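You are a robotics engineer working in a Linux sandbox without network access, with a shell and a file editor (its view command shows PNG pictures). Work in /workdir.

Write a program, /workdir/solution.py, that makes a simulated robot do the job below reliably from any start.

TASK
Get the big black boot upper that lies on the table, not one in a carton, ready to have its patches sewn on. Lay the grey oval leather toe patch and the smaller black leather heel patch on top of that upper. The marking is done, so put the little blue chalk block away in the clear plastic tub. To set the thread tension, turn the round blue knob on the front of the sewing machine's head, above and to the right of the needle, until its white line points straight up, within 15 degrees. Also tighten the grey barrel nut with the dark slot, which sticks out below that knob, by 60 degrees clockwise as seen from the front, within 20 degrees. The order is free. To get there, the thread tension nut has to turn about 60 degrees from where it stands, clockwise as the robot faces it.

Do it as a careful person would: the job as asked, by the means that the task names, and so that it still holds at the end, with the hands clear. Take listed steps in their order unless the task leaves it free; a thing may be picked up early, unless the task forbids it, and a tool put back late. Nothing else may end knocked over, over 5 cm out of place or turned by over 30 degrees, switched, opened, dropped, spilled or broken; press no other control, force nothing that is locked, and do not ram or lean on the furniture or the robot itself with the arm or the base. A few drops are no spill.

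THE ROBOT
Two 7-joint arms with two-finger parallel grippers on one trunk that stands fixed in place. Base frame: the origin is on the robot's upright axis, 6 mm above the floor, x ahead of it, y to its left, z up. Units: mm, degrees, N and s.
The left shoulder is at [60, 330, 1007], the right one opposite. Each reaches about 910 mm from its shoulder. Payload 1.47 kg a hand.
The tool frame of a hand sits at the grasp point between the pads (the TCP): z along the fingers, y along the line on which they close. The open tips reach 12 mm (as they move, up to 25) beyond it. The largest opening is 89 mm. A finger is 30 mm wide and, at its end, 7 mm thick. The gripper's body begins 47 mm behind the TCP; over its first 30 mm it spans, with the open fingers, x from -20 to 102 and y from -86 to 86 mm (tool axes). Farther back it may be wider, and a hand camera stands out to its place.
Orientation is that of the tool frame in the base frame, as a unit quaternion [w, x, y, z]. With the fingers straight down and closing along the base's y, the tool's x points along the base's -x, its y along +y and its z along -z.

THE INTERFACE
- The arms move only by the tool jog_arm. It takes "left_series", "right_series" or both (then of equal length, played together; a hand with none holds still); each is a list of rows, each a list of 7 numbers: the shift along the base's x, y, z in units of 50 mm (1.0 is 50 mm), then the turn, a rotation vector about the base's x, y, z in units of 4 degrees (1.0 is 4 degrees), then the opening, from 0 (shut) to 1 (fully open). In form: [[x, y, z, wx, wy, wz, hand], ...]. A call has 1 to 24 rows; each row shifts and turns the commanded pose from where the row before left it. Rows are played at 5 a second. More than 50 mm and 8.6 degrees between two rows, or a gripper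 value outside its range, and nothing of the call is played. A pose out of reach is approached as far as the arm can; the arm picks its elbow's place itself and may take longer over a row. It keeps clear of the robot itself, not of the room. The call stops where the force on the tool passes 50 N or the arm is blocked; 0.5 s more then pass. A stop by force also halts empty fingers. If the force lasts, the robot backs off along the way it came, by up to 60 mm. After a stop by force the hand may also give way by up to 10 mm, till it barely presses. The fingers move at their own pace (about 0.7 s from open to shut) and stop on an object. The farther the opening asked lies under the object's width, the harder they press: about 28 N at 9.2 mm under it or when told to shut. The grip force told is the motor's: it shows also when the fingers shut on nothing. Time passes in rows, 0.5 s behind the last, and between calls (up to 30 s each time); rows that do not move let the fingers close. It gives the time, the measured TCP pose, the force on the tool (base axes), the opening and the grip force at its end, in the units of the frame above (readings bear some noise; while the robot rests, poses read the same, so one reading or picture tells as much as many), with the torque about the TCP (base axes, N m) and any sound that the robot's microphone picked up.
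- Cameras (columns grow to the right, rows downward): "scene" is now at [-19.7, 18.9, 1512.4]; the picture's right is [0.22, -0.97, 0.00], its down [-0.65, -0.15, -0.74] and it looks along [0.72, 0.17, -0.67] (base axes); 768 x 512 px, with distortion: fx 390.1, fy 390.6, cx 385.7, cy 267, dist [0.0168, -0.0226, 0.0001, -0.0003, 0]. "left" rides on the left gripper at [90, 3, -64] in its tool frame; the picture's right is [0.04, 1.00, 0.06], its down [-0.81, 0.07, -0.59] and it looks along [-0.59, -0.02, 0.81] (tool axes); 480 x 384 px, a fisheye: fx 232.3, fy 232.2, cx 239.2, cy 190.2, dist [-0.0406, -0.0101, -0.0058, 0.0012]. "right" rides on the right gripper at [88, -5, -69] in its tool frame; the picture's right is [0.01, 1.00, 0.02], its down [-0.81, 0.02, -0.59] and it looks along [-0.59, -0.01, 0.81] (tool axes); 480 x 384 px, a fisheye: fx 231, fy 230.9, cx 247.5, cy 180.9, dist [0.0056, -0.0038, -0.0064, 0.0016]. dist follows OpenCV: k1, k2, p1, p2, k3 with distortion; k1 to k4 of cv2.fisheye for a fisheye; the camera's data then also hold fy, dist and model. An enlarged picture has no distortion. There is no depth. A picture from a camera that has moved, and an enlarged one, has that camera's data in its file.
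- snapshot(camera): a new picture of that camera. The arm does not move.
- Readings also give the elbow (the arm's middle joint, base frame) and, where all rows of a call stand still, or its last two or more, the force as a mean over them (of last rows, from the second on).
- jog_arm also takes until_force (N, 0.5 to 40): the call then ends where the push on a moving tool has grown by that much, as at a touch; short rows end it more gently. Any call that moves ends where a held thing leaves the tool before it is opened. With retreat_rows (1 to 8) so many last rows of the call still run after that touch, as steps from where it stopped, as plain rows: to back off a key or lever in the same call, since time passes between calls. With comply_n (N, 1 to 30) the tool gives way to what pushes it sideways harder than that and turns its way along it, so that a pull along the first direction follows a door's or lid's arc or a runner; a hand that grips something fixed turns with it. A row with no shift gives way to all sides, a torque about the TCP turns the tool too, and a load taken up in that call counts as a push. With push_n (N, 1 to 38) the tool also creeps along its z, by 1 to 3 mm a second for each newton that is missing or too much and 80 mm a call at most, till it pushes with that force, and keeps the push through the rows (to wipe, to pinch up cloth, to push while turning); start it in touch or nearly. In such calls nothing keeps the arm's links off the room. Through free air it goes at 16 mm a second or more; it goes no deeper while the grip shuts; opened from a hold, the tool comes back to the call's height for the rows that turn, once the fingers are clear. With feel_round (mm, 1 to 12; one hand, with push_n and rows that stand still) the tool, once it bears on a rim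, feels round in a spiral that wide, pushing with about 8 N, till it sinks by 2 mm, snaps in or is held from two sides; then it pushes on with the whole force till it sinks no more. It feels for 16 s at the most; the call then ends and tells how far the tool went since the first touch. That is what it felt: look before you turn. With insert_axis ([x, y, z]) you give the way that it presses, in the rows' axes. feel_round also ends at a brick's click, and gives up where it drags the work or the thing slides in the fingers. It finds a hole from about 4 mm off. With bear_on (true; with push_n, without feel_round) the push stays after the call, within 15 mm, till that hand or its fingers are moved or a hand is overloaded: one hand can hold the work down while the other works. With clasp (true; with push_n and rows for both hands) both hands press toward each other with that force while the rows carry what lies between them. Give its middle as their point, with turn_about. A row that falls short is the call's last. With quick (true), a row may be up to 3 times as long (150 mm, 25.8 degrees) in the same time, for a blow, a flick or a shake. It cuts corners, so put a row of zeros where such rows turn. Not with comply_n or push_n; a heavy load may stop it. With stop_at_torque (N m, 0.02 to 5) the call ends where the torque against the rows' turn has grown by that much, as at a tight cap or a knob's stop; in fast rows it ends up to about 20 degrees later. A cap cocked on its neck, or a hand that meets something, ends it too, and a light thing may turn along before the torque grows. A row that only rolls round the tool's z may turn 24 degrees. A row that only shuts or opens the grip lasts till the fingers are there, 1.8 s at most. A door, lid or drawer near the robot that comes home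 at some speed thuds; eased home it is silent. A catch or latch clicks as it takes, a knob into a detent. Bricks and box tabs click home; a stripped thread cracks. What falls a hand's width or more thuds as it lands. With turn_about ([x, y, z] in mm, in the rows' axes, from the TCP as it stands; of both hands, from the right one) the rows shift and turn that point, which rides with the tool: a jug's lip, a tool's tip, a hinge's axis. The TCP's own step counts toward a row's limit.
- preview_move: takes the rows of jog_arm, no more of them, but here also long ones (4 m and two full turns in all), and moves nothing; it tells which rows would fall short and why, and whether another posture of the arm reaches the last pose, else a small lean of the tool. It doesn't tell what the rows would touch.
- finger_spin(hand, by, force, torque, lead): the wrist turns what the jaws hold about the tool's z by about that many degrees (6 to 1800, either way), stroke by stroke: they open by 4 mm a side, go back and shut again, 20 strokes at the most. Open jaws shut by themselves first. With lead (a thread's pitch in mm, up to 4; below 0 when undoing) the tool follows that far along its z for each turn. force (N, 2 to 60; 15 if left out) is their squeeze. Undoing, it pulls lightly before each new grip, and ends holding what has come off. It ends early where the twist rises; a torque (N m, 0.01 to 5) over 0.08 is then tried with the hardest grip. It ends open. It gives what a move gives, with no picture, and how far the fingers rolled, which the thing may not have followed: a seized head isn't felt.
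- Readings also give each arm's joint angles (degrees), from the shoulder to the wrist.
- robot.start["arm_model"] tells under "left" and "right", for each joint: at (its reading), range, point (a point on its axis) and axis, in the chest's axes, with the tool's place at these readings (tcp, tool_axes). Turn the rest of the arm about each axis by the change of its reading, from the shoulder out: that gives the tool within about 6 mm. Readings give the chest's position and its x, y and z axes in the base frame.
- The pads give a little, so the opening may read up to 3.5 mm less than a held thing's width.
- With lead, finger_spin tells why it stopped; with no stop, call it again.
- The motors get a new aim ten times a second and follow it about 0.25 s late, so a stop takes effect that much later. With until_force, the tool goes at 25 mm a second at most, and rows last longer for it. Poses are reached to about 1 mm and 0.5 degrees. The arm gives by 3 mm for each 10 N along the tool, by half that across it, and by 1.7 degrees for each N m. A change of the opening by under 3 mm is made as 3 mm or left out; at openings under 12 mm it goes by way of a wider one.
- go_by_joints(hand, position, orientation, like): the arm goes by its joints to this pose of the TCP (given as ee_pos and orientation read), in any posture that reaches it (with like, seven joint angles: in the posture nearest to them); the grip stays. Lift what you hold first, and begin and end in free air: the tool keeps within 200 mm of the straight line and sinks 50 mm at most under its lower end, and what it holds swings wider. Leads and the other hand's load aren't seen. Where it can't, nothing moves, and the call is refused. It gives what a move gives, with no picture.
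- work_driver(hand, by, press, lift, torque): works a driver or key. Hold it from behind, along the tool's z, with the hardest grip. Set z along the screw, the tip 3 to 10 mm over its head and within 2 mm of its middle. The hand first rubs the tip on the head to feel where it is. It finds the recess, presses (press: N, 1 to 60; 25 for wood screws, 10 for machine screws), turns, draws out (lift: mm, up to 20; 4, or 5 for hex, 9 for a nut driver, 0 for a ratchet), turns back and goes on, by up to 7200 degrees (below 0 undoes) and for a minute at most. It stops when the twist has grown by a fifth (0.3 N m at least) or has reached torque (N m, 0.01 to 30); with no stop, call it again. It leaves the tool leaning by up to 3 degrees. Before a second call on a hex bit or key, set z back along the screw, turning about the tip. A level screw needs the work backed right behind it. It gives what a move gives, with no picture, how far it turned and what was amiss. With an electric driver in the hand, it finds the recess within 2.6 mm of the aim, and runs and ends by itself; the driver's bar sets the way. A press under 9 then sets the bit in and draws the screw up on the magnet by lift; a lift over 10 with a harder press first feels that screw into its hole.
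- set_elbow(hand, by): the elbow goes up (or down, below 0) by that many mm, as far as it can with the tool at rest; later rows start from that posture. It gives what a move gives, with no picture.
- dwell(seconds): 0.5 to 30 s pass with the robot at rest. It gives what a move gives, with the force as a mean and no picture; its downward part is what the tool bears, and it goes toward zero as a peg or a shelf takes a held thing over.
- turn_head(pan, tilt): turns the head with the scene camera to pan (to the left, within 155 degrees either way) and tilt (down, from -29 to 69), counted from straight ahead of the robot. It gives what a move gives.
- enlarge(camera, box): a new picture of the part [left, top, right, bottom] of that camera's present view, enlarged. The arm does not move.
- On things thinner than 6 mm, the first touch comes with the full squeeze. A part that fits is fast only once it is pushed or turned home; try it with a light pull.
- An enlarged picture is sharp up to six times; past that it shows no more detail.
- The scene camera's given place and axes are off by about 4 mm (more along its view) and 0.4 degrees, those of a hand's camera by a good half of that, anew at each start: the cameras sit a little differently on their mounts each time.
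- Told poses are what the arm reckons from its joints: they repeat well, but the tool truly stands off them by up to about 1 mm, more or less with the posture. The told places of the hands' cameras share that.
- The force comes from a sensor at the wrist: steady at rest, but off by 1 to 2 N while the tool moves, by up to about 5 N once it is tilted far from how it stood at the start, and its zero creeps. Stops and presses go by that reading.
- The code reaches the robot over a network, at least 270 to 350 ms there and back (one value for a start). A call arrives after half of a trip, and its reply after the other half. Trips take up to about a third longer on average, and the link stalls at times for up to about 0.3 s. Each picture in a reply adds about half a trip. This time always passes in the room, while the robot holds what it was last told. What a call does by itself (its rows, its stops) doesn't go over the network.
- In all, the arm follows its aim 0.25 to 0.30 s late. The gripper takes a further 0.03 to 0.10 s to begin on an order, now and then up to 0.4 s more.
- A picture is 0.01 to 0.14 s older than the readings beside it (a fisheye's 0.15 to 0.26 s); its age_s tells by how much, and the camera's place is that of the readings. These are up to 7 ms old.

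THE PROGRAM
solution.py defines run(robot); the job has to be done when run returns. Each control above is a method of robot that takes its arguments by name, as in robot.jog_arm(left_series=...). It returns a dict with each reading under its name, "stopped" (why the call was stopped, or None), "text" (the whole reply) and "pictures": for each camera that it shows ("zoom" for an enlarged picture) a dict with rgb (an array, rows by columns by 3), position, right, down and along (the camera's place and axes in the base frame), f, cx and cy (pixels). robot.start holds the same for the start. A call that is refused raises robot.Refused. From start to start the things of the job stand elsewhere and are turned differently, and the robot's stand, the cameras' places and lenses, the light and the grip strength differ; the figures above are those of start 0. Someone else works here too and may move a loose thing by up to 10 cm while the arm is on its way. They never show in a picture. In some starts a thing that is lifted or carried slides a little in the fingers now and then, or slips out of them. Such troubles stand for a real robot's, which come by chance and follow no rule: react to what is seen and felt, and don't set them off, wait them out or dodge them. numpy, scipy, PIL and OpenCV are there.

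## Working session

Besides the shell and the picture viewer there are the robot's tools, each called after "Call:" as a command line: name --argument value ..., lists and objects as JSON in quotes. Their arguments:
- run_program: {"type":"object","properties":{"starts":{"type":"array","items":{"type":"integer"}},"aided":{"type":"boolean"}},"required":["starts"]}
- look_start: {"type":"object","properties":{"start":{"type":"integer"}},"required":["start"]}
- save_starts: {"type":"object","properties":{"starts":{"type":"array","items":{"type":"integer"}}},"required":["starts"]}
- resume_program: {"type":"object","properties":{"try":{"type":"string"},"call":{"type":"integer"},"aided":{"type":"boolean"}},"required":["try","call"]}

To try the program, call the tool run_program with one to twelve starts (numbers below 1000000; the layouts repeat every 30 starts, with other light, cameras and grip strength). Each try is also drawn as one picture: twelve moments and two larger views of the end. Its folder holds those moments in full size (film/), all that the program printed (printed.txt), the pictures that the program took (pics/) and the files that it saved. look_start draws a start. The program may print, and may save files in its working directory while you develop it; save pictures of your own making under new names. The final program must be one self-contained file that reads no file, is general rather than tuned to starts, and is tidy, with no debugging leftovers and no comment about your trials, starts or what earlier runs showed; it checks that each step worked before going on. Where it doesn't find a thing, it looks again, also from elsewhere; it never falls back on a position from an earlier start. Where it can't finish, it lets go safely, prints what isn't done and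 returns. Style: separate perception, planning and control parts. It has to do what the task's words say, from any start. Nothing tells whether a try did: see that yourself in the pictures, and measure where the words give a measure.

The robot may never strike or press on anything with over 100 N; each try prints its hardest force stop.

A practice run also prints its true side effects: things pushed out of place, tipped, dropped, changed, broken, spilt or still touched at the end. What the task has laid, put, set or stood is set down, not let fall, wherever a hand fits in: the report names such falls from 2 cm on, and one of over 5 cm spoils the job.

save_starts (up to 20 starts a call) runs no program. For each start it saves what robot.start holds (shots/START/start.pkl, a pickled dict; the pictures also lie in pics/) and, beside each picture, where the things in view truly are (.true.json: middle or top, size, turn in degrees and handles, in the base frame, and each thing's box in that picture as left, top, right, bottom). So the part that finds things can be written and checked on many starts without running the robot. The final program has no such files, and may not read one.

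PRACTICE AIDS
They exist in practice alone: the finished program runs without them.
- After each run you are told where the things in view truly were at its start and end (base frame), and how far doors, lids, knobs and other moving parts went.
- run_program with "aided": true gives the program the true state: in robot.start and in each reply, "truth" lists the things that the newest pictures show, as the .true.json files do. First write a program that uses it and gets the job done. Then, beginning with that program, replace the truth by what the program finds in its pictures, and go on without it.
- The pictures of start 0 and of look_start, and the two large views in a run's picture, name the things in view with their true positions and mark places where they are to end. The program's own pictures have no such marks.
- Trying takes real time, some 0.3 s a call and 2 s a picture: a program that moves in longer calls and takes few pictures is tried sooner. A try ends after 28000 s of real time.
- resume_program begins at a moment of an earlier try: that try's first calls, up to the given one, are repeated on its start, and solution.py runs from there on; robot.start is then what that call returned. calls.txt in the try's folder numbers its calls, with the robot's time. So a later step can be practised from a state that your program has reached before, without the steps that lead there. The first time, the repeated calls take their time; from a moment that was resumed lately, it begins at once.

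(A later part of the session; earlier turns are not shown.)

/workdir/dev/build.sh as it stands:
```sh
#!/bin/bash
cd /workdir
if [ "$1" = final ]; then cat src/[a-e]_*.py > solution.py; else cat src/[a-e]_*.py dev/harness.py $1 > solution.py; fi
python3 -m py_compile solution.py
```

```bash
cd /workdir && for s in 2 10 15 22; do echo $s; done | OMP_NUM_THREADS=1 xargs -P 2 -I{} sh -c 'python3 dev/t2.py {} > /tmp/p{}.txt 2>&1'; grep -h -E "TROUBLE|Error" /tmp/p[0-9]*.txt; dev/build.sh final; awk 'length>120' solution.py; python3 -m pyflakes solution.py 2>&1 | head; cp -r src src_v7; diff solution_v1_11of11.py solution.py; ls runs | sed 's/.*start//' | sort -n | uniq | tr '\n' ' '
```

```text
python3.13: No module named pyflakes
572c572
<     return float(np.median(heights[surface])) if surface.mean() > 0.12 else None
---
>     return float(np.median(heights[surface])) if surface.mean() > max(0.12, 0.65 * sure.mean()) else None
651c651,653
<     return tub if score(view.blurred(tone, 1.2), tub.centre, tub.scale, 3) > 0.8 and 0.88 < tub.scale < 1.12 else None
---
>     as_expected = near is not None and np.linalg.norm(tub.centre - near) < 6
>     distinct = score(view.blurred(tone, 1.2), tub.centre, tub.scale, 3) > (0.67 if as_expected else 0.8)
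>     return tub if distinct and 0.88 < tub.scale < 1.12 else None
662a665,666
> LINK_RADIUS = 48.0
> LINK_GAP = 12.0             # between a working arm's links and the room
702a707,716
>     def link_centres(self, postures):
>         """The centres of spheres that fill the arm from the elbow to the wrist. Both bulge to the outer side."""
>         places, rotations, points, axes = self.forward(postures)
>         axes *= np.sign(self.axes[0, 2])
>         elbow, wrist, along, elbow_side, wrist_side = points[:, 3], points[:, 4], axes[:, 4], -axes[:, 3], -axes[:, 5]
>         centres = [elbow, elbow + 65 * elbow_side, wrist - 285 * along + 60 * elbow_side]
>         centres += [wrist - back * along for back in (285, 230, 175, 120, 60)]
>         centres += [wrist - back * along + 55 * wrist_side for back in (120, 80, 40, 0)]
>         return np.stack([*centres, wrist - 12 * wrist_side, places - 255 * rotations[..., 2]], 1)
> 
858a873,877
>     def free_space(self, points, over_table):
>         """How far points in the base frame are from the robot's body, the machine and a level over the table."""
>         room = np.vstack([MACHINE_BOXES, CONTROL_BOXES, TABLE_BOXES + over_table * Z])
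>         return np.minimum(box_distance(self.bench.inverse().place(points), room), box_distance(points, BODY_BOXES))
> 
860,864c879,880
<         """For each posture, the least gap between the arm's links and the room or the robot's body."""
<         joints = self.arms[hand].forward(postures)[2]
<         points = np.linspace(joints[:, 3], joints[:, 4], 6, axis=1)
<         room = box_distance(self.bench.inverse().place(points), np.vstack([MACHINE_BOXES, TABLE_BOXES + 60 * Z]))
<         return np.minimum(room, box_distance(points, BODY_BOXES)).min(1) - 70
---
>         """For each posture, the least gap round the arm's links."""
>         return self.free_space(self.arms[hand].link_centres(postures), over_table=60).min(1) - LINK_RADIUS
867c883
<         """For each posture, the least gap to anything, the loose things on the table included."""
---
>         """For each posture, the least gap round the links and the hand."""
872,875c888,890
<         boxes = np.vstack([MACHINE_BOXES, CONTROL_BOXES, TABLE_BOXES + 90 * Z])
<         gaps = np.minimum(box_distance(self.bench.inverse().place(points), boxes), box_distance(points, BODY_BOXES))
<         gaps = np.minimum(gaps, np.linalg.norm((points - self.arms[hand].shoulder)[..., :2], axis=-1) - 90)
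<         return np.minimum((gaps - spheres[:, 3]).min(1), self.link_clearance(hand, postures))
---
>         to_shoulder = np.linalg.norm((points - self.arms[hand].shoulder)[..., :2], axis=-1) - 90
>         gaps = np.minimum(self.free_space(points, over_table=90), to_shoulder) - spheres[:, 3]
>         return np.minimum(gaps.min(1), self.link_clearance(hand, postures))
893c908
<             good &= self.link_clearance(hand, moved) > 10
---
>             good &= self.link_clearance(hand, moved) > LINK_GAP
903a919,928
>     def can_follow(self, hand, poses, present):
>         """Whether the arm passes the poses from the posture that it has now."""
>         arm, postures = self.arms[hand], present[None]
>         gap = min(LINK_GAP, self.link_clearance(hand, postures)[0] - 3)
>         for pose in poses_along(poses):
>             postures, arrived = arm.settle(self.bench @ pose, postures, 8)
>             if not arrived[0] or arm.margins(postures).min() < -4 or self.link_clearance(hand, postures)[0] < gap:
>                 return False
>         return True
> 
973c998,1001
<         """Penalties and poses with the finger tips on a seat, closing across the upper."""
---
>         """Penalties and poses with the finger tips on a seat, closing across the upper.
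> 
>         Where the tips lean toward the camera's side, the patch in them tends to hide the seat.
>         """
976c1004,1005
<             yield abs(askew) / 100 + lean / 40, tips_at(at_height(seat, SEAT_HEIGHT), axes, FOLD_OPENING)
---
>             penalty = abs(askew) / 100 + lean / (40 if side else 15)
>             yield penalty, tips_at(at_height(seat, SEAT_HEIGHT), axes, FOLD_OPENING)
1025,1028c1054,1057
<         """The two steepest ways into the tub that the arm's reach allows."""
<         outward = bearing(self.tub.centre - self.shoulder(hand)[:2])
<         ways = (self.way_into_tub(pointing_down(outward, lean), held, width) for lean in range(0, 61, 5))
<         return itertools.islice((way for way in ways if all(self.within_reach(hand, pose) for pose in way)), 2)
---
>         """For each of a few headings, the two steepest ways into the tub that the arm's reach allows."""
>         for heading in bearing(self.tub.centre - self.shoulder(hand)[:2]) + np.array([0, -12, 12, -24, 24, -36, 36]):
>             ways = (self.way_into_tub(pointing_down(heading, lean), held, width) for lean in range(0, 61, 5))
>             yield from itertools.islice((way for way in ways if all(self.within_reach(hand, pose) for pose in way)), 2)
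1051d1079
<         arm = self.arms[hand]
1056,1060c1084
<                 postures, passes = posture[None], True
<                 for step in poses_along([pose, *carry, *way[1:]]):
<                     postures, arrived = arm.settle(self.bench @ step, postures, 8)
<                     passes &= arrived[0] and arm.margins(postures).min() > -4
<                 if passes:
---
>                 if self.can_follow(hand, [pose, *carry, stepped_back(way[0]), *way], posture):
1250c1274,1275
<             self.rig.move(hand, drawn_back(self.rig.pose(hand)), hover_over(taken_at))
---
>             with suppress(Trouble):
>                 self.rig.move(hand, drawn_back(self.rig.pose(hand)), hover_over(taken_at))
1531a1557,1565
>     def sight_seat(self, hand, seat, over):
>         """Go from beside the seat to over it; the pictures from both places give its height."""
>         first = self.rig.look(hand)
>         self.rig.move(hand, over)
>         height = find_height([first, self.rig.look(hand)], seat)
>         if height is None or height < LOWEST_SEAT:
>             raise Trouble("the upper is not to be seen under the hand")
>         return height
> 
1548,1552c1582
<             first = self.rig.look(hand)
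<             self.rig.move(hand, over)
<             height = find_height([first, self.rig.look(hand)], seat)
<             if height is None or height < LOWEST_SEAT:
<                 raise Trouble("the upper is not under the hand")
---
>             height = self.sight_seat(hand, seat, over)
0 1 2 3 4 5 6 7 8 9 10 11 12 13 14 15 16 17 18 19 20 21 22 23 24 30 32 33 34 40 41 42 44 45 47 49 52 54 61 62 63 65 66 67 68 69 70 71 72 73 74 75 76 82 100 154 160 165 167 168 169 
```

Call:
run_program --starts '[202,190,200,182,187]'

```text
start 202: the program ran to its end; ended at 329 s after 167 calls; force stops 0; side effects: none; picture: runs/044_start202/film.png
truly, at the start (base frame, mm): grey toe patch middle [251.0, -677.0, 762.0], its own corners [[199.0, -691.0, 762.0], [252.0, -731.0, 762.0], [294.0, -656.0, 762.0], [258.0, -629.0, 762.0]], 100% lying open; boot upper at the machine middle [634.0, -426.0, 779.0], its own corners [[496.0, -233.0, 706.0], [327.0, -419.0, 720.0], [782.0, -639.0, 765.0], [826.0, -403.0, 761.0]], 93% lying open; black heel patch middle [350.0, -564.0, 762.0], its own corners [[299.0, -577.0, 762.0], [344.0, -616.0, 762.0], [395.0, -546.0, 762.0], [363.0, -517.0, 762.0]], 100% lying open; blue chalk holder middle [771.0, -274.0, 776.0], turned 172.0 degrees; clear tub middle [901.0, -323.0, 801.0], turned -53.0 degrees; blue pre-tension knob middle [471.0, -567.0, 1129.0], turned to -70.0 degrees (shut -90.0, open 90.0); thread tension nut middle [503.0, -533.0, 1057.0], turned to 0.0 degrees (shut -90.0, open 90.0); thread take-up middle [540.0, -513.0, 1173.0], slid to -0.0 (shut 0.0, open 45.0)
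truly, at the end (base frame, mm): grey toe patch middle [552.0, -369.0, 795.0], its own corners [[512.0, -404.0, 788.0], [575.0, -417.0, 802.0], [582.0, -331.0, 802.0], [540.0, -323.0, 786.0]], 100% lying open; boot upper at the machine middle [634.0, -422.0, 777.0], its own corners [[499.0, -224.0, 707.0], [331.0, -412.0, 710.0], [779.0, -637.0, 762.0], [826.0, -402.0, 761.0]], 92% lying open; black heel patch middle [627.0, -418.0, 803.0], its own corners [[585.0, -446.0, 788.0], [640.0, -467.0, 789.0], [662.0, -388.0, 816.0], [622.0, -371.0, 813.0]], 100% lying open; blue chalk holder middle [919.0, -321.0, 780.0], turned 139.0 degrees; clear tub middle [902.0, -323.0, 801.0], turned -53.0 degrees; blue pre-tension knob middle [471.0, -567.0, 1129.0], turned to -1.2 degrees (shut -90.0, open 90.0); thread tension nut middle [503.0, -533.0, 1057.0], turned to 59.3 degrees (shut -90.0, open 90.0)
truly, parts that move: blue pre-tension knob turns from -90 (shut) to 90 (open) degrees: -70 at the start, -70 to -1.2 on the way, -1.2 at the end; thread tension nut turns from -90 (shut) to 90 (open) degrees: 0 at the start, 0 to 59.3 on the way, 59.3 at the end; thread take-up slides from 0 (shut) to 45 (open) mm: -0 at the start, -0 to -0 on the way, -0 at the end; power switch turns from -12 (shut) to 12 (open) degrees: 12 at the start, 12 to 12 on the way, 12 at the end; back-tack key slides from 0 (shut) to 2 (open) mm: -0 at the start, -0 to -0 on the way, -0 at the end; counter reset key slides from 0 (shut) to 2 (open) mm: -0 at the start, -0 to -0 on the way, -0 at the end; handwheel turns from 0 (shut) to 360 (open) degrees: 0 at the start, 0 to 0 on the way, 0 at the end; stitch length dial turns from -60 (shut) to 60 (open) degrees: 0 at the start, 0 to 0 on the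 way, 0 at the end

start 190: the program ran to its end; ended at 404 s after 196 calls; force stops 0; side effects: none; picture: runs/044_start190/film.png
truly, at the start (base frame, mm): grey toe patch middle [484.0, -438.0, 753.0], its own corners [[457.0, -485.0, 753.0], [523.0, -476.0, 753.0], [500.0, -393.0, 753.0], [456.0, -399.0, 753.0]], 100% lying open; boot upper at the machine middle [581.0, 9.0, 770.0], its own corners [[347.0, 51.0, 698.0], [357.0, -200.0, 712.0], [836.0, -39.0, 757.0], [702.0, 160.0, 753.0]], 93% lying open; black heel patch middle [476.0, -288.0, 753.0], its own corners [[448.0, -333.0, 753.0], [508.0, -330.0, 753.0], [495.0, -244.0, 753.0], [452.0, -246.0, 753.0]], 100% lying open; blue chalk holder middle [652.0, 299.0, 767.0], turned -136.0 degrees; clear tub middle [863.0, 373.0, 792.0], turned -1.0 degrees; blue pre-tension knob middle [563.0, -205.0, 1120.0], turned to -70.0 degrees (shut -90.0, open 90.0); thread tension nut middle [562.0, -159.0, 1049.0], turned to 0.0 degrees (shut -90.0, open 90.0); foot lifter lever middle [681.0, -40.0, 1062.0], turned to 0.0 degrees (shut 0.0, open 60.0); large stitch key middle [586.0, -142.0, 1005.0], slid to -0.0 (shut 0.0, open 2.0); presser bar middle [615.0, -86.0, 979.0], slid to -0.0 (shut 0.0, open 12.0); roller foot middle [610.0, -81.0, 949.0], turned to -0.0 degrees (shut 0.0, open 360.0); counter reset key middle [581.0, -426.0, 1112.0], slid to -0.0 (shut 0.0, open 2.0)
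truly, at the end (base frame, mm): grey toe patch middle [484.0, -19.0, 784.0], its own corners [[466.0, -70.0, 778.0], [529.0, -50.0, 785.0], [492.0, 28.0, 791.0], [450.0, 14.0, 781.0]], 100% lying open; boot upper at the machine middle [577.0, 12.0, 768.0], its own corners [[343.0, 59.0, 697.0], [355.0, -193.0, 701.0], [831.0, -39.0, 753.0], [700.0, 162.0, 753.0]], 92% lying open; black heel patch middle [560.0, 17.0, 797.0], its own corners [[547.0, -32.0, 783.0], [603.0, -12.0, 786.0], [566.0, 64.0, 809.0], [525.0, 49.0, 805.0]], 100% lying open; blue chalk holder middle [880.0, 376.0, 771.0], turned -174.0 degrees; clear tub middle [864.0, 375.0, 792.0], turned -2.0 degrees; blue pre-tension knob middle [563.0, -205.0, 1120.0], turned to -0.2 degrees (shut -90.0, open 90.0); thread tension nut middle [562.0, -159.0, 1049.0], turned to 59.4 degrees (shut -90.0, open 90.0)
truly, parts that move: blue pre-tension knob turns from -90 (shut) to 90 (open) degrees: -70 at the start, -70 to -0.2 on the way, -0.2 at the end; thread tension nut turns from -90 (shut) to 90 (open) degrees: 0 at the start, -0.1 to 59.4 on the way, 59.4 at the end; foot lifter lever turns from 0 (shut) to 60 (open) degrees: 0 at the start, 0 to 0 on the way, 0 at the end; large stitch key slides from 0 (shut) to 2 (open) mm: -0 at the start, -0 to -0 on the way, -0 at the end; presser bar slides from 0 (shut) to 12 (open) mm: -0 at the start, -0 to -0 on the way, -0 at the end; roller foot turns from 0 (shut) to 360 (open) degrees: -0 at the start, -0 to -0 on the way, -0 at the end; counter reset key slides from 0 (shut) to 2 (open) mm: -0 at the start, -0 to -0 on the way, -0 at the end; back-tack key slides from 0 (shut) to 2 (open) mm: -0 at the start, -0 to -0 on the way, -0 at the end

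start 200: the program ran to its end; ended at 354 s after 185 calls; force stops 0; side effects: none; picture: runs/044_start200/film.png
truly, at the start (base frame, mm): grey toe patch middle [572.0, -326.0, 763.0], its own corners [[543.0, -371.0, 763.0], [609.0, -364.0, 763.0], [589.0, -281.0, 763.0], [545.0, -286.0, 763.0]], 100% lying open; boot upper at the machine middle [684.0, 118.0, 780.0], its own corners [[452.0, 168.0, 708.0], [453.0, -84.0, 721.0], [937.0, 61.0, 767.0], [810.0, 265.0, 763.0]], 93% lying open; black heel patch middle [569.0, -176.0, 763.0], its own corners [[540.0, -220.0, 763.0], [599.0, -218.0, 763.0], [590.0, -132.0, 763.0], [546.0, -133.0, 763.0]], 100% lying open; blue chalk holder middle [849.0, 349.0, 776.0], turned -109.0 degrees; clear tub middle [590.0, 462.0, 800.0], turned 73.0 degrees; blue pre-tension knob middle [659.0, -96.0, 1130.0], turned to -70.0 degrees (shut -90.0, open 90.0); thread tension nut middle [659.0, -49.0, 1059.0], turned to 0.0 degrees (shut -90.0, open 90.0); half-stitch key middle [684.0, -33.0, 1034.0], slid to -0.0 (shut 0.0, open 2.0); large stitch key middle [684.0, -33.0, 1015.0], slid to -0.0 (shut 0.0, open 2.0); foot lifter lever middle [783.0, 66.0, 1072.0], turned to 0.0 degrees (shut 0.0, open 60.0)
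truly, at the end (base frame, mm): grey toe patch middle [574.0, 95.0, 792.0], its own corners [[563.0, 42.0, 787.0], [622.0, 72.0, 797.0], [574.0, 143.0, 796.0], [535.0, 123.0, 784.0]], 100% lying open; boot upper at the machine middle [681.0, 120.0, 778.0], its own corners [[448.0, 174.0, 707.0], [452.0, -78.0, 712.0], [933.0, 61.0, 763.0], [809.0, 266.0, 763.0]], 92% lying open; black heel patch middle [670.0, 128.0, 807.0], its own corners [[636.0, 89.0, 797.0], [695.0, 84.0, 792.0], [697.0, 167.0, 817.0], [653.0, 172.0, 817.0]], 100% lying open; blue chalk holder middle [588.0, 461.0, 780.0], turned -74.0 degrees; clear tub middle [590.0, 462.0, 800.0], turned 73.0 degrees; blue pre-tension knob middle [659.0, -96.0, 1130.0], turned to -0.9 degrees (shut -90.0, open 90.0); thread tension nut middle [659.0, -49.0, 1059.0], turned to 59.8 degrees (shut -90.0, open 90.0)
truly, parts that move: blue pre-tension knob turns from -90 (shut) to 90 (open) degrees: -70 at the start, -70 to -0.9 on the way, -0.9 at the end; thread tension nut turns from -90 (shut) to 90 (open) degrees: 0 at the start, 0 to 59.8 on the way, 59.8 at the end; half-stitch key slides from 0 (shut) to 2 (open) mm: -0 at the start, -0 to -0 on the way, -0 at the end; large stitch key slides from 0 (shut) to 2 (open) mm: -0 at the start, -0 to -0 on the way, -0 at the end; foot lifter lever turns from 0 (shut) to 60 (open) degrees: 0 at the start, 0 to 0 on the way, 0 at the end; thread take-up slides from 0 (shut) to 45 (open) mm: -0 at the start, -0 to -0 on the way, -0 at the end; counter reset key slides from 0 (shut) to 2 (open) mm: -0 at the start, -0 to -0 on the way, -0 at the end; presser bar slides from 0 (shut) to 12 (open) mm: -0 at the start, -0 to -0 on the way, -0 at the end

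start 182: the program ran to its end; ended at 348 s after 183 calls; force stops 0; side effects: none; picture: runs/044_start182/film.png
truly, at the start (base frame, mm): grey toe patch middle [605.0, 260.0, 769.0], its own corners [[617.0, 207.0, 769.0], [659.0, 259.0, 769.0], [586.0, 304.0, 769.0], [558.0, 269.0, 769.0]], 100% lying open; boot upper at the machine middle [373.0, 654.0, 786.0], its own corners [[173.0, 526.0, 713.0], [351.0, 348.0, 727.0], [592.0, 792.0, 772.0], [358.0, 847.0, 769.0]], 93% lying open; black heel patch middle [497.0, 364.0, 769.0], its own corners [[508.0, 313.0, 769.0], [549.0, 355.0, 769.0], [481.0, 410.0, 769.0], [451.0, 379.0, 769.0]], 100% lying open; blue chalk holder middle [273.0, 926.0, 782.0], turned 21.0 degrees; clear tub middle [136.0, 904.0, 807.0], turned -6.0 degrees; blue pre-tension knob middle [505.0, 484.0, 1136.0], turned to -70.0 degrees (shut -90.0, open 90.0); thread tension nut middle [473.0, 518.0, 1064.0], turned to 0.0 degrees (shut -90.0, open 90.0)
truly, at the end (base frame, mm): grey toe patch middle [321.0, 567.0, 800.0], its own corners [[340.0, 517.0, 793.0], [375.0, 573.0, 801.0], [296.0, 607.0, 806.0], [273.0, 570.0, 797.0]], 100% lying open; boot upper at the machine middle [370.0, 654.0, 784.0], its own corners [[167.0, 527.0, 714.0], [347.0, 351.0, 719.0], [591.0, 790.0, 769.0], [358.0, 847.0, 769.0]], 93% lying open; black heel patch middle [356.0, 652.0, 814.0], its own corners [[357.0, 601.0, 804.0], [404.0, 638.0, 798.0], [348.0, 699.0, 822.0], [313.0, 673.0, 823.0]], 100% lying open; blue chalk holder middle [135.0, 902.0, 786.0], turned 83.0 degrees; clear tub middle [136.0, 904.0, 807.0], turned -6.0 degrees; blue pre-tension knob middle [505.0, 484.0, 1136.0], turned to -1.3 degrees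 (shut -90.0, open 90.0); thread tension nut middle [473.0, 518.0, 1064.0], turned to 58.6 degrees (shut -90.0, open 90.0)
truly, parts that move: blue pre-tension knob turns from -90 (shut) to 90 (open) degrees: -70 at the start, -70 to -1.3 on the way, -1.3 at the end; thread tension nut turns from -90 (shut) to 90 (open) degrees: 0 at the start, 0 to 58.6 on the way, 58.6 at the end; thread take-up slides from 0 (shut) to 45 (open) mm: -0 at the start, -0 to -0 on the way, -0 at the end; half-stitch key slides from 0 (shut) to 2 (open) mm: -0 at the start, -0 to -0 on the way, -0 at the end; needle lamp key slides from 0 (shut) to 2 (open) mm: -0 at the start, -0 to -0 on the way, -0 at the end; large stitch key slides from 0 (shut) to 2 (open) mm: -0 at the start, -0 to -0 on the way, -0 at the end; presser bar slides from 0 (shut) to 12 (open) mm: -0 at the start, -0 to -0 on the way, -0 at the end; counter reset key slides from 0 (shut) to 2 (open) mm: -0 at the start, -0 to -0 on the way, -0 at the end

start 187: the program ran to its end; ended at 371 s after 198 calls; force stops 0; side effects: none; picture: runs/044_start187/film.png
truly, at the start (base frame, mm): grey toe patch middle [538.0, -267.0, 759.0], its own corners [[506.0, -311.0, 759.0], [573.0, -308.0, 759.0], [558.0, -224.0, 759.0], [513.0, -226.0, 759.0]], 100% lying open; boot upper at the machine middle [676.0, 169.0, 776.0], its own corners [[447.0, 232.0, 704.0], [434.0, -19.0, 717.0], [925.0, 97.0, 763.0], [810.0, 308.0, 759.0]], 93% lying open; black heel patch middle [544.0, -117.0, 759.0], its own corners [[512.0, -160.0, 759.0], [572.0, -162.0, 759.0], [567.0, -75.0, 759.0], [523.0, -73.0, 759.0]], 100% lying open; blue chalk holder middle [595.0, 480.0, 773.0], turned 40.0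 degrees; clear tub middle [864.0, 508.0, 797.0], turned -173.0 degrees; blue pre-tension knob middle [638.0, -43.0, 1126.0], turned to -70.0 degrees (shut -90.0, open 90.0); thread tension nut middle [642.0, 3.0, 1055.0], turned to 0.0 degrees (shut -90.0, open 90.0); counter reset key middle [635.0, -264.0, 1118.0], slid to -0.0 (shut 0.0, open 2.0); back-tack key middle [634.0, -300.0, 1118.0], slid to -0.0 (shut 0.0, open 2.0); power switch middle [630.0, -339.0, 1121.0], turned to 12.0 degrees (shut -12.0, open 12.0); half-stitch key middle [667.0, 18.0, 1030.0], slid to -0.0 (shut 0.0, open 2.0)
truly, at the end (base frame, mm): grey toe patch middle [569.0, 153.0, 789.0], its own corners [[557.0, 101.0, 784.0], [617.0, 128.0, 793.0], [572.0, 201.0, 793.0], [532.0, 183.0, 783.0]], 100% lying open; boot upper at the machine middle [673.0, 172.0, 774.0], its own corners [[444.0, 239.0, 703.0], [433.0, -13.0, 708.0], [921.0, 98.0, 759.0], [809.0, 310.0, 759.0]], 92% lying open; black heel patch middle [668.0, 178.0, 803.0], its own corners [[643.0, 134.0, 790.0], [702.0, 142.0, 788.0], [685.0, 222.0, 815.0], [642.0, 218.0, 813.0]], 100% lying open; blue chalk holder middle [881.0, 514.0, 776.0], turned 31.0 degrees; clear tub middle [866.0, 508.0, 797.0], turned -173.0 degrees; blue pre-tension knob middle [638.0, -43.0, 1126.0], turned to -0.8 degrees (shut -90.0, open 90.0); thread tension nut middle [642.0, 3.0, 1055.0], turned to 59.6 degrees (shut -90.0, open 90.0)
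truly, parts that move: blue pre-tension knob turns from -90 (shut) to 90 (open) degrees: -70 at the start, -70 to -0.8 on the way, -0.8 at the end; thread tension nut turns from -90 (shut) to 90 (open) degrees: 0 at the start, 0 to 59.6 on the way, 59.6 at the end; counter reset key slides from 0 (shut) to 2 (open) mm: -0 at the start, -0 to -0 on the way, -0 at the end; back-tack key slides from 0 (shut) to 2 (open) mm: -0 at the start, -0 to -0 on the way, -0 at the end; power switch turns from -12 (shut) to 12 (open) degrees: 12 at the start, 12 to 12 on the way, 12 at the end; half-stitch key slides from 0 (shut) to 2 (open) mm: -0 at the start, -0 to -0 on the way, -0 at the end; presser bar slides from 0 (shut) to 12 (open) mm: -0 at the start, -0 to -0 on the way, -0 at the end; roller foot turns from 0 (shut) to 360 (open) degrees: -0 at the start, -0 to -0 on the way, -0 at the end
```

```bash
cd /workdir && md5sum solution.py && wc -l solution.py && grep -n "open(\|log.txt\|truth" solution.py | head -20
```

```text
c7ab59f221f8e0949c36115e2cde97bd  solution.py
1624 solution.py
```

Call:
run_program --starts '[25,26,27,28,29]'

```text
start 25: the program ran to its end; ended at 319 s after 168 calls; force stops 0; side effects: none; picture: runs/045_start25/film.png
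truly, at the start (base frame, mm): grey toe patch middle [606.0, -273.0, 754.0], its own corners [[582.0, -322.0, 754.0], [647.0, -308.0, 754.0], [619.0, -227.0, 754.0], [575.0, -236.0, 754.0]], 100% lying open; boot upper at the machine middle [673.0, 180.0, 771.0], its own corners [[437.0, 206.0, 699.0], [464.0, -44.0, 712.0], [931.0, 148.0, 758.0], [784.0, 339.0, 754.0]], 93% lying open; black heel patch middle [588.0, -124.0, 754.0], its own corners [[563.0, -171.0, 754.0], [622.0, -164.0, 754.0], [604.0, -79.0, 754.0], [561.0, -84.0, 754.0]], 100% lying open; blue chalk holder middle [771.0, 560.0, 768.0], turned -97.0 degrees; clear tub middle [865.0, 504.0, 792.0], turned -75.0 degrees; blue pre-tension knob middle [670.0, -36.0, 1121.0], turned to -70.0 degrees (shut -90.0, open 90.0); thread tension nut middle [665.0, 11.0, 1050.0], turned to 0.0 degrees (shut -90.0, open 90.0); half-stitch key middle [688.0, 30.0, 1026.0], slid to -0.0 (shut 0.0, open 2.0); large stitch key middle [688.0, 29.0, 1006.0], slid to -0.0 (shut 0.0, open 2.0); presser bar middle [713.0, 87.0, 980.0], slid to -0.0 (shut 0.0, open 12.0)
truly, at the end (base frame, mm): grey toe patch middle [573.0, 133.0, 783.0], its own corners [[573.0, 79.0, 778.0], [625.0, 119.0, 786.0], [565.0, 180.0, 788.0], [530.0, 153.0, 777.0]], 100% lying open; boot upper at the machine middle [668.0, 183.0, 769.0], its own corners [[433.0, 214.0, 696.0], [460.0, -36.0, 702.0], [925.0, 148.0, 754.0], [781.0, 340.0, 754.0]], 92% lying open; black heel patch middle [657.0, 184.0, 797.0], its own corners [[627.0, 142.0, 787.0], [686.0, 144.0, 780.0], [678.0, 226.0, 808.0], [635.0, 226.0, 809.0]], 100% lying open; blue chalk holder middle [881.0, 495.0, 772.0], turned -63.0 degrees; clear tub middle [867.0,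 504.0, 792.0], turned -74.0 degrees; blue pre-tension knob middle [670.0, -36.0, 1121.0], turned to -0.6 degrees (shut -90.0, open 90.0); thread tension nut middle [665.0, 11.0, 1050.0], turned to 59.5 degrees (shut -90.0, open 90.0)
truly, parts that move: blue pre-tension knob turns from -90 (shut) to 90 (open) degrees: -70 at the start, -70 to -0.6 on the way, -0.6 at the end; thread tension nut turns from -90 (shut) to 90 (open) degrees: 0 at the start, 0 to 59.5 on the way, 59.5 at the end; half-stitch key slides from 0 (shut) to 2 (open) mm: -0 at the start, -0 to -0 on the way, -0 at the end; large stitch key slides from 0 (shut) to 2 (open) mm: -0 at the start, -0 to -0 on the way, -0 at the end; presser bar slides from 0 (shut) to 12 (open) mm: -0 at the start, -0 to -0 on the way, -0 at the end; roller foot turns from 0 (shut) to 360 (open) degrees: -0 at the start, -0 to -0 on the way, -0 at the end; thread take-up slides from 0 (shut) to 45 (open) mm: -0 at the start, -0 to -0 on the way, -0 at the end; hook cover turns from 0 (shut) to 120 (open) degrees: -0 at the start, -0 to -0 on the way, -0 at the end

start 26: the program ran to its end; ended at 360 s after 185 calls; force stops 0; side effects: none; picture: runs/045_start26/film.png
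truly, at the start (base frame, mm): grey toe patch middle [588.0, -406.0, 764.0], its own corners [[555.0, -448.0, 764.0], [621.0, -449.0, 764.0], [612.0, -364.0, 764.0], [567.0, -363.0, 764.0]], 100% lying open; boot upper at the machine middle [754.0, 21.0, 781.0], its own corners [[529.0, 98.0, 709.0], [500.0, -151.0, 722.0], [998.0, -66.0, 768.0], [897.0, 152.0, 764.0]], 93% lying open; black heel patch middle [604.0, -257.0, 764.0], its own corners [[570.0, -297.0, 764.0], [629.0, -303.0, 764.0], [630.0, -216.0, 764.0], [586.0, -211.0, 764.0]], 100% lying open; blue chalk holder middle [677.0, 252.0, 778.0], turned 5.0 degrees; clear tub middle [748.0, 344.0, 802.0], turned 104.0 degrees; blue pre-tension knob middle [703.0, -188.0, 1131.0], turned to -70.0 degrees (shut -90.0, open 90.0); thread tension nut middle [709.0, -142.0, 1060.0], turned to 0.0 degrees (shut -90.0, open 90.0); counter reset key middle [686.0, -409.0, 1123.0], slid to -0.0 (shut 0.0, open 2.0); back-tack key middle [682.0, -445.0, 1123.0], slid to -0.0 (shut 0.0, open 2.0)
truly, at the end (base frame, mm): grey toe patch middle [650.0, 2.0, 794.0], its own corners [[634.0, -50.0, 789.0], [696.0, -27.0, 797.0], [657.0, 49.0, 799.0], [615.0, 34.0, 789.0]], 100% lying open; boot upper at the machine middle [752.0, 22.0, 779.0], its own corners [[527.0, 103.0, 709.0], [501.0, -147.0, 714.0], [996.0, -67.0, 764.0], [896.0, 152.0, 764.0]], 93% lying open; black heel patch middle [752.0, 39.0, 810.0], its own corners [[726.0, -5.0, 798.0], [785.0, 1.0, 797.0], [769.0, 83.0, 819.0], [726.0, 80.0, 816.0]], 100% lying open; blue chalk holder middle [751.0, 347.0, 782.0], turned -2.0 degrees; clear tub middle [748.0, 344.0, 802.0], turned 104.0 degrees; blue pre-tension knob middle [703.0, -188.0,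 1131.0], turned to -0.5 degrees (shut -90.0, open 90.0); thread tension nut middle [709.0, -142.0, 1060.0], turned to 59.7 degrees (shut -90.0, open 90.0)
truly, parts that move: blue pre-tension knob turns from -90 (shut) to 90 (open) degrees: -70 at the start, -70 to -0.5 on the way, -0.5 at the end; thread tension nut turns from -90 (shut) to 90 (open) degrees: 0 at the start, 0 to 59.7 on the way, 59.7 at the end; counter reset key slides from 0 (shut) to 2 (open) mm: -0 at the start, -0 to -0 on the way, -0 at the end; back-tack key slides from 0 (shut) to 2 (open) mm: -0 at the start, -0 to -0 on the way, -0 at the end; roller foot turns from 0 (shut) to 360 (open) degrees: -0 at the start, -0 to -0 on the way, -0 at the end; presser bar slides from 0 (shut) to 12 (open) mm: -0 at the start, -0 to -0 on the way, -0 at the end; large stitch key slides from 0 (shut) to 2 (open) mm: -0 at the start, -0 to -0 on the way, -0 at the end; half-stitch key slides from 0 (shut) to 2 (open) mm: -0 at the start, -0 to -0 on the way, -0 at the end

start 27: the program ran to its end; ended at 399 s after 199 calls; force stops 0; side effects: none; picture: runs/045_start27/film.png
truly, at the start (base frame, mm): grey toe patch middle [544.0, -338.0, 764.0], its own corners [[519.0, -386.0, 764.0], [584.0, -374.0, 764.0], [559.0, -292.0, 764.0], [514.0, -300.0, 764.0]], 100% lying open; boot upper at the machine middle [625.0, 112.0, 781.0], its own corners [[389.0, 145.0, 708.0], [409.0, -105.0, 722.0], [881.0, 74.0, 767.0], [739.0, 268.0, 763.0]], 93% lying open; black heel patch middle [530.0, -189.0, 764.0], its own corners [[505.0, -235.0, 764.0], [564.0, -229.0, 764.0], [548.0, -144.0, 764.0], [505.0, -148.0, 764.0]], 100% lying open; blue chalk holder middle [519.0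, 339.0, 777.0], turned -13.0 degrees; clear tub middle [889.0, 448.0, 801.0], turned 49.0 degrees; blue pre-tension knob middle [615.0, -103.0, 1131.0], turned to -70.0 degrees (shut -90.0, open 90.0); thread tension nut middle [612.0, -56.0, 1059.0], turned to 0.0 degrees (shut -90.0, open 90.0); thread take-up middle [623.0, -16.0, 1175.0], slid to -0.0 (shut 0.0, open 45.0); half-stitch key middle [635.0, -38.0, 1035.0], slid to -0.0 (shut 0.0, open 2.0); counter reset key middle [641.0, -322.0, 1123.0], slid to -0.0 (shut 0.0, open 2.0); large stitch key middle [635.0, -39.0, 1015.0], slid to -0.0 (shut 0.0, open 2.0); back-tack key middle [644.0, -358.0, 1123.0], slid to -0.0 (shut 0.0, open 2.0); power switch middle [645.0, -397.0, 1125.0], turned to 12.0 degrees (shut -12.0, open 12.0); presser bar middle [662.0, 18.0, 989.0], slid to -0.0 (shut 0.0, open 12.0); stitch length dial middle [657.0, -353.0, 1023.0], turned to 0.0 degrees (shut -60.0, open 60.0); roller foot middle [656.0, 24.0, 959.0], turned to -0.0 degrees (shut 0.0, open 360.0)
truly, at the end (base frame, mm): grey toe patch middle [522.0, 82.0, 793.0], its own corners [[544.0, 33.0, 792.0], [574.0, 92.0, 801.0], [494.0, 122.0, 791.0], [475.0, 82.0, 782.0]], 100% lying open; boot upper at the machine middle [623.0, 113.0, 779.0], its own corners [[385.0, 149.0, 709.0], [408.0, -102.0, 714.0], [879.0, 74.0, 764.0], [739.0, 269.0, 763.0]], 93% lying open; black heel patch middle [616.0, 108.0, 804.0], its own corners [[585.0, 67.0, 795.0], [644.0, 68.0, 787.0], [639.0, 150.0, 815.0], [596.0, 150.0, 818.0]], 100% lying open; blue chalk holder middle [903.0, 451.0, 787.0], turned 17.0 degrees; clear tub middle [889.0, 448.0, 801.0], turned 48.0 degrees; blue pre-tension knob middle [615.0, -103.0,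 1131.0], turned to -0.3 degrees (shut -90.0, open 90.0); thread tension nut middle [612.0, -56.0, 1059.0], turned to 59.6 degrees (shut -90.0, open 90.0)
truly, parts that move: blue pre-tension knob turns from -90 (shut) to 90 (open) degrees: -70 at the start, -70.1 to -0.3 on the way, -0.3 at the end; thread tension nut turns from -90 (shut) to 90 (open) degrees: 0 at the start, 0 to 59.6 on the way, 59.6 at the end; thread take-up slides from 0 (shut) to 45 (open) mm: -0 at the start, -0 to -0 on the way, -0 at the end; half-stitch key slides from 0 (shut) to 2 (open) mm: -0 at the start, -0 to -0 on the way, -0 at the end; counter reset key slides from 0 (shut) to 2 (open) mm: -0 at the start, -0 to -0 on the way, -0 at the end; large stitch key slides from 0 (shut) to 2 (open) mm: -0 at the start, -0 to -0 on the way, -0 at the end; back-tack key slides from 0 (shut) to 2 (open) mm: -0 at the start, -0 to -0 on the way, -0 at the end; power switch turns from -12 (shut) to 12 (open) degrees: 12 at the start, 12 to 12 on the way, 12 at the end

start 28: the program ran to its end; ended at 410 s after 206 calls; force stops 0; side effects: none; picture: runs/045_start28/film.png
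truly, at the start (base frame, mm): grey toe patch middle [548.0, -330.0, 760.0], its own corners [[523.0, -378.0, 760.0], [589.0, -366.0, 760.0], [563.0, -284.0, 760.0], [518.0, -293.0, 760.0]], 100% lying open; boot upper at the machine middle [626.0, 121.0, 777.0], its own corners [[390.0, 152.0, 704.0], [411.0, -98.0, 718.0], [882.0, 84.0, 763.0], [740.0, 277.0, 759.0]], 93% lying open; black heel patch middle [534.0, -181.0, 760.0], its own corners [[508.0, -227.0, 760.0], [567.0, -221.0, 760.0], [551.0, -136.0, 760.0], [508.0, -140.0, 760.0]], 100% lying open; blue chalk holder middle [594.0, 430.0, 773.0], turned 136.0 degrees; clear tub middle [838.0, 488.0, 797.0], turned 66.0 degrees; blue pre-tension knob middle [617.0, -94.0, 1127.0], turned to -70.0 degrees (shut -90.0, open 90.0); thread tension nut middle [614.0, -48.0, 1055.0], turned to 0.0 degrees (shut -90.0, open 90.0); counter reset key middle [645.0, -314.0, 1119.0], slid to -0.0 (shut 0.0, open 2.0); back-tack key middle [648.0, -350.0, 1119.0], slid to -0.0 (shut 0.0, open 2.0); large stitch key middle [637.0, -30.0, 1011.0], slid to -0.0 (shut 0.0, open 2.0); power switch middle [650.0, -389.0, 1121.0], turned to 12.0 degrees (shut -12.0, open 12.0); foot lifter lever middle [728.0, 76.0, 1069.0], turned to 0.0 degrees (shut 0.0, open 60.0); presser bar middle [664.0, 27.0, 985.0], slid to -0.0 (shut 0.0, open 12.0); stitch length dial middle [661.0, -344.0, 1019.0], turned to 0.0 degrees (shut -60.0, open 60.0); roller foot middle [658.0, 32.0, 955.0], turned to -0.0 degrees (shut 0.0, open 360.0)
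truly, at the end (base frame, mm): grey toe patch middle [530.0, 89.0, 790.0], its own corners [[549.0, 39.0, 788.0], [583.0, 95.0, 796.0], [505.0, 130.0, 791.0], [483.0, 92.0, 781.0]], 100% lying open; boot upper at the machine middle [623.0, 122.0, 775.0], its own corners [[386.0, 157.0, 705.0], [410.0, -94.0, 710.0], [879.0, 83.0, 760.0], [739.0, 278.0, 759.0]], 92% lying open; black heel patch middle [618.0, 123.0, 802.0], its own corners [[587.0, 81.0, 792.0], [646.0, 82.0, 785.0], [641.0, 164.0, 813.0], [598.0, 165.0, 815.0]], 100% lying open; blue chalk holder middle [854.0, 494.0, 777.0], turned -164.0 degrees; clear tub middle [841.0, 489.0, 797.0], turned 65.0 degrees; blue pre-tension knob middle [617.0, -94.0, 1127.0], turned to -0.3 degrees (shut -90.0, open 90.0); thread tension nut middle [614.0, -48.0, 1055.0], turned to 59.8 degrees (shut -90.0, open 90.0)
truly, parts that move: blue pre-tension knob turns from -90 (shut) to 90 (open) degrees: -70 at the start, -70 to -0.3 on the way, -0.3 at the end; thread tension nut turns from -90 (shut) to 90 (open) degrees: 0 at the start, 0 to 59.8 on the way, 59.8 at the end; counter reset key slides from 0 (shut) to 2 (open) mm: -0 at the start, -0 to -0 on the way, -0 at the end; back-tack key slides from 0 (shut) to 2 (open) mm: -0 at the start, -0 to -0 on the way, -0 at the end; large stitch key slides from 0 (shut) to 2 (open) mm: -0 at the start, -0 to -0 on the way, -0 at the end; power switch turns from -12 (shut) to 12 (open) degrees: 12 at the start, 12 to 12 on the way, 12 at the end; foot lifter lever turns from 0 (shut) to 60 (open) degrees: 0 at the start, 0 to 0 on the way, 0 at the end; presser bar slides from 0 (shut) to 12 (open) mm: -0 at the start, -0 to -0 on the way, -0 at the end

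start 29: the program ran to its end; ended at 350 s after 190 calls; force stops 0; side effects: none; picture: runs/045_start29/film.png
truly, at the start (base frame, mm): grey toe patch middle [681.0, -271.0, 757.0], its own corners [[656.0, -319.0, 757.0], [722.0, -306.0, 757.0], [694.0, -225.0, 757.0], [650.0, -234.0, 757.0]], 100% lying open; boot upper at the machine middle [753.0, 181.0, 774.0], its own corners [[517.0, 209.0, 702.0], [542.0, -41.0, 715.0], [1010.0, 147.0, 761.0], [865.0, 339.0, 757.0]], 93% lying open; black heel patch middle [664.0, -122.0, 757.0], its own corners [[640.0, -168.0, 757.0], [699.0, -162.0, 757.0], [681.0, -77.0, 757.0], [638.0, -81.0, 757.0]], 100% lying open; blue chalk holder middle [777.0, 384.0, 771.0], turned 111.0 degrees; clear tub middle [724.0, 504.0, 795.0], turned 28.0 degrees; blue pre-tension knob middle [747.0, -34.0, 1124.0], turned to -70.0 degrees (shut -90.0, open 90.0); thread tension nut middle [744.0, 12.0, 1053.0], turned to 0.0 degrees (shut -90.0, open 90.0); counter reset key middle [777.0, -254.0, 1116.0], slid to -0.0 (shut 0.0, open 2.0)
truly, at the end (base frame, mm): grey toe patch middle [658.0, 134.0, 786.0], its own corners [[653.0, 81.0, 781.0], [709.0, 116.0, 787.0], [654.0, 182.0, 791.0], [617.0, 158.0, 782.0]], 100% lying open; boot upper at the machine middle [746.0, 185.0, 771.0], its own corners [[512.0, 221.0, 696.0], [535.0, -29.0, 701.0], [1002.0, 145.0, 757.0], [861.0, 340.0, 757.0]], 92% lying open; black heel patch middle [739.0, 207.0, 803.0], its own corners [[725.0, 158.0, 791.0], [781.0, 177.0, 793.0], [746.0, 253.0, 815.0], [705.0, 240.0, 808.0]], 100% lying open; blue chalk holder middle [718.0, 499.0, 774.0], turned -169.0 degrees; clear tub middle [724.0, 504.0, 795.0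], turned 28.0 degrees; blue pre-tension knob middle [747.0, -34.0, 1124.0], turned to -0.5 degrees (shut -90.0, open 90.0); thread tension nut middle [744.0, 12.0, 1053.0], turned to 60.0 degrees (shut -90.0, open 90.0)
truly, parts that move: blue pre-tension knob turns from -90 (shut) to 90 (open) degrees: -70 at the start, -70 to -0.5 on the way, -0.5 at the end; thread tension nut turns from -90 (shut) to 90 (open) degrees: 0 at the start, 0 to 60 on the way, 60 at the end; counter reset key slides from 0 (shut) to 2 (open) mm: -0 at the start, -0 to -0 on the way, -0 at the end; thread take-up slides from 0 (shut) to 45 (open) mm: -0 at the start, -0 to -0 on the way, -0 at the end; half-stitch key slides from 0 (shut) to 2 (open) mm: -0 at the start, -0 to -0 on the way, -0 at the end; large stitch key slides from 0 (shut) to 2 (open) mm: -0 at the start, -0 to -0 on the way, -0 at the end; needle bar slides from 0 (shut) to 28 (open) mm: -0 at the start, -0 to -0 on the way, -0 at the end; presser bar slides from 0 (shut) to 12 (open) mm: -0 at the start, -0 to -0 on the way, -0 at the end
```

```bash
cd /workdir && for d in runs/044_* runs/045_*; do echo "== $d"; cat $d/printed.txt; done; ls runs/045_start27/pics | tail -20; ls runs/045_start27/film
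```

```text
== runs/044_start182
== runs/044_start187
== runs/044_start190
== runs/044_start200
== runs/044_start202
== runs/045_start25
== runs/045_start26
== runs/045_start27
== runs/045_start28
== runs/045_start29
189_left.json
189_left.png
200_right.json
200_right.png
203_right.json
203_right.png
207_right.json
207_right.png
210_right.json
210_right.png
212_right.json
212_right.png
220_right.json
220_right.png
222_right.json
222_right.png
223_zoom.json
223_zoom.png
235_left.json
235_left.png
00_0s.png
01_25s.png
02_43s.png
03_68s.png
04_93s.png
05_117s.png
06_138s.png
07_176s.png
08_221s.png
09_276s.png
10_326s.png
11_399s.png
```

View /workdir/runs/045_start27/film.png

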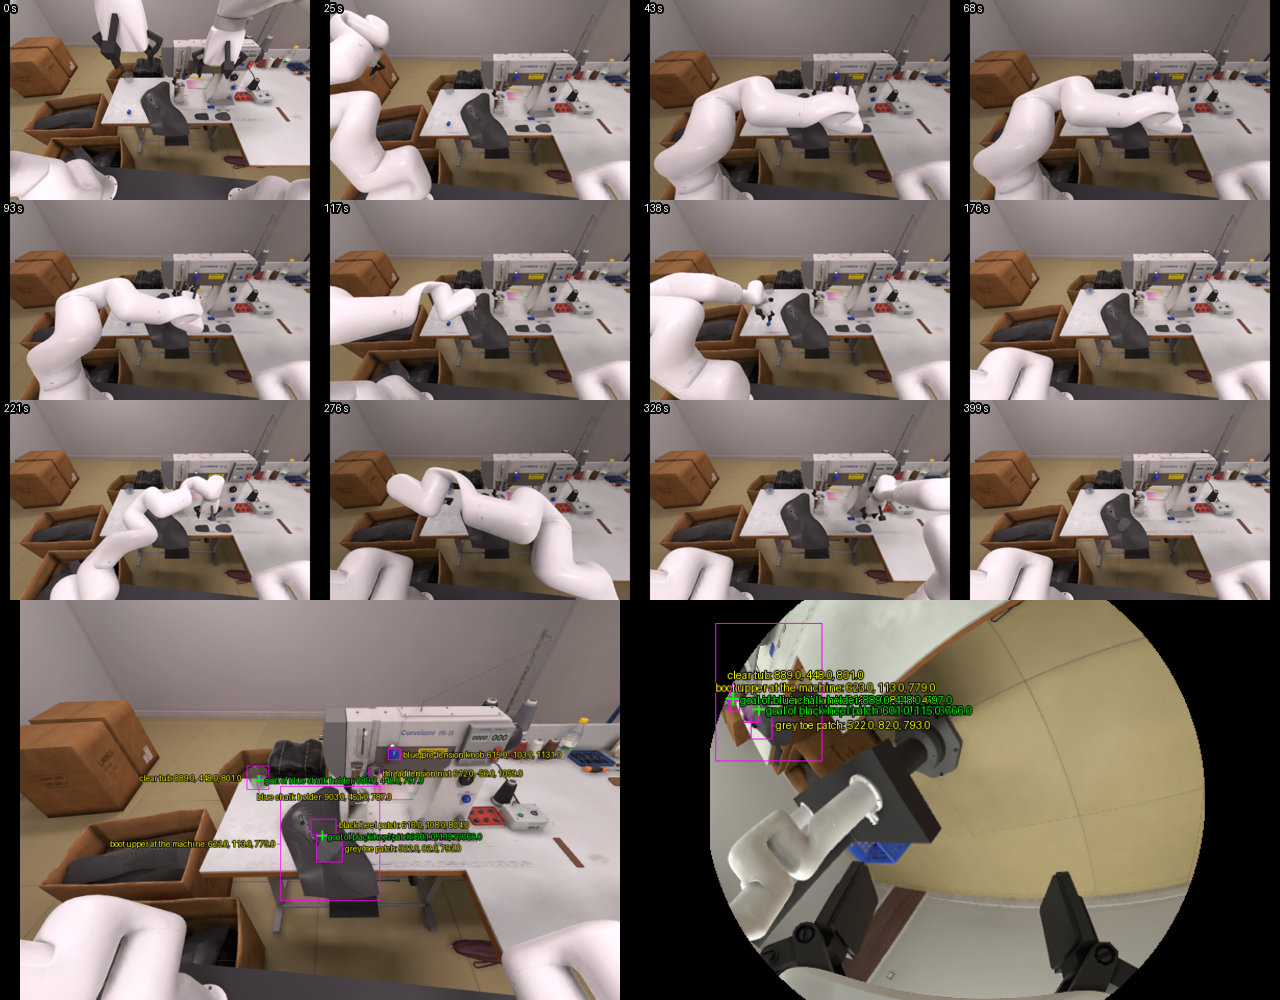

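```bash
cd /workdir && ls runs/045_start27/pics/*.png | xargs -n1 basename | tr '\n' ' '; echo; sed -n 60,125p runs/045_start27/calls.txt | cut -c1-160
```

```text
000_left.png 000_right.png 000_scene.png 011_scene.png 012_zoom.png 024_left.png 025_zoom.png 027_left.png 029_zoom.png 043_left.png 044_zoom.png 047_left.png 048_zoom.png 053_left.png 054_zoom.png 057_left.png 058_zoom.png 073_left.png 074_zoom.png 076_left.png 078_zoom.png 086_left.png 087_left.png 088_zoom.png 090_left.png 091_zoom.png 094_left.png 098_left.png 099_zoom.png 106_left.png 115_left.png 116_left.png 117_zoom.png 118_left.png 119_zoom.png 127_right.png 129_right.png 130_zoom.png 143_left.png 147_left.png 150_left.png 155_left.png 157_left.png 159_left.png 175_right.png 176_right.png 178_zoom.png 189_left.png 200_right.png 203_right.png 207_right.png 210_right.png 212_right.png 220_right.png 222_right.png 223_zoom.png 235_left.png 
60 110.2 s snapshot
61 110.7 s enlarge
62 113.5 s go_by_joints
63 115.3 s go_by_joints
64 117.2 s go_by_joints
65 119.0 s go_by_joints
66 120.7 s go_by_joints
67 122.0 s jog_arm
68 122.4 s snapshot
69 123.2 s snapshot
70 123.8 s enlarge
71 125.7 s snapshot
72 126.2 s enlarge
73 128.7 s go_by_joints
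74 130.0 s jog_arm
75 130.4 s snapshot
76 133.6 s jog_arm
77 136.9 s jog_arm
78 137.2 s snapshot
79 137.7 s enlarge
80 141.2 s jog_arm
81 143.1 s jog_arm
82 145.2 s jog_arm
83 149.2 s jog_arm
84 149.5 s snapshot
85 151.7 s jog_arm
86 156.0 s jog_arm
87 157.7 s jog_arm
88 160.8 s jog_arm
89 163.8 s go_by_joints
90 165.7 s jog_arm
91 166.0 s snapshot
92 166.8 s snapshot
93 167.4 s enlarge
94 169.3 s snapshot
95 169.8 s enlarge
96 173.5 s go_by_joints
97 176.4 s go_by_joints
98 179.2 s go_by_joints
99 181.7 s go_by_joints
100 184.2 s go_by_joints
101 185.5 s jog_arm
102 185.9 s snapshot
103 186.6 s snapshot
104 187.1 s enlarge
105 189.6 s go_by_joints
106 192.0 s go_by_joints
107 194.9 s go_by_joints
108 197.9 s go_by_joints
109 200.0 s go_by_joints
110 203.2 s go_by_joints
111 205.5 s go_by_joints
112 207.7 s go_by_joints
113 209.9 s go_by_joints
114 211.2 s jog_arm
115 211.6 s snapshot
116 221.5 s go_by_joints
117 222.8 s jog_arm
118 223.1 s snapshot
119 225.7 s jog_arm
120 228.2 s jog_arm
121 228.5 s snapshot
122 233.3 s jog_arm
123 235.0 s jog_arm
124 236.3 s jog_arm
125 236.7 s snapshot
```

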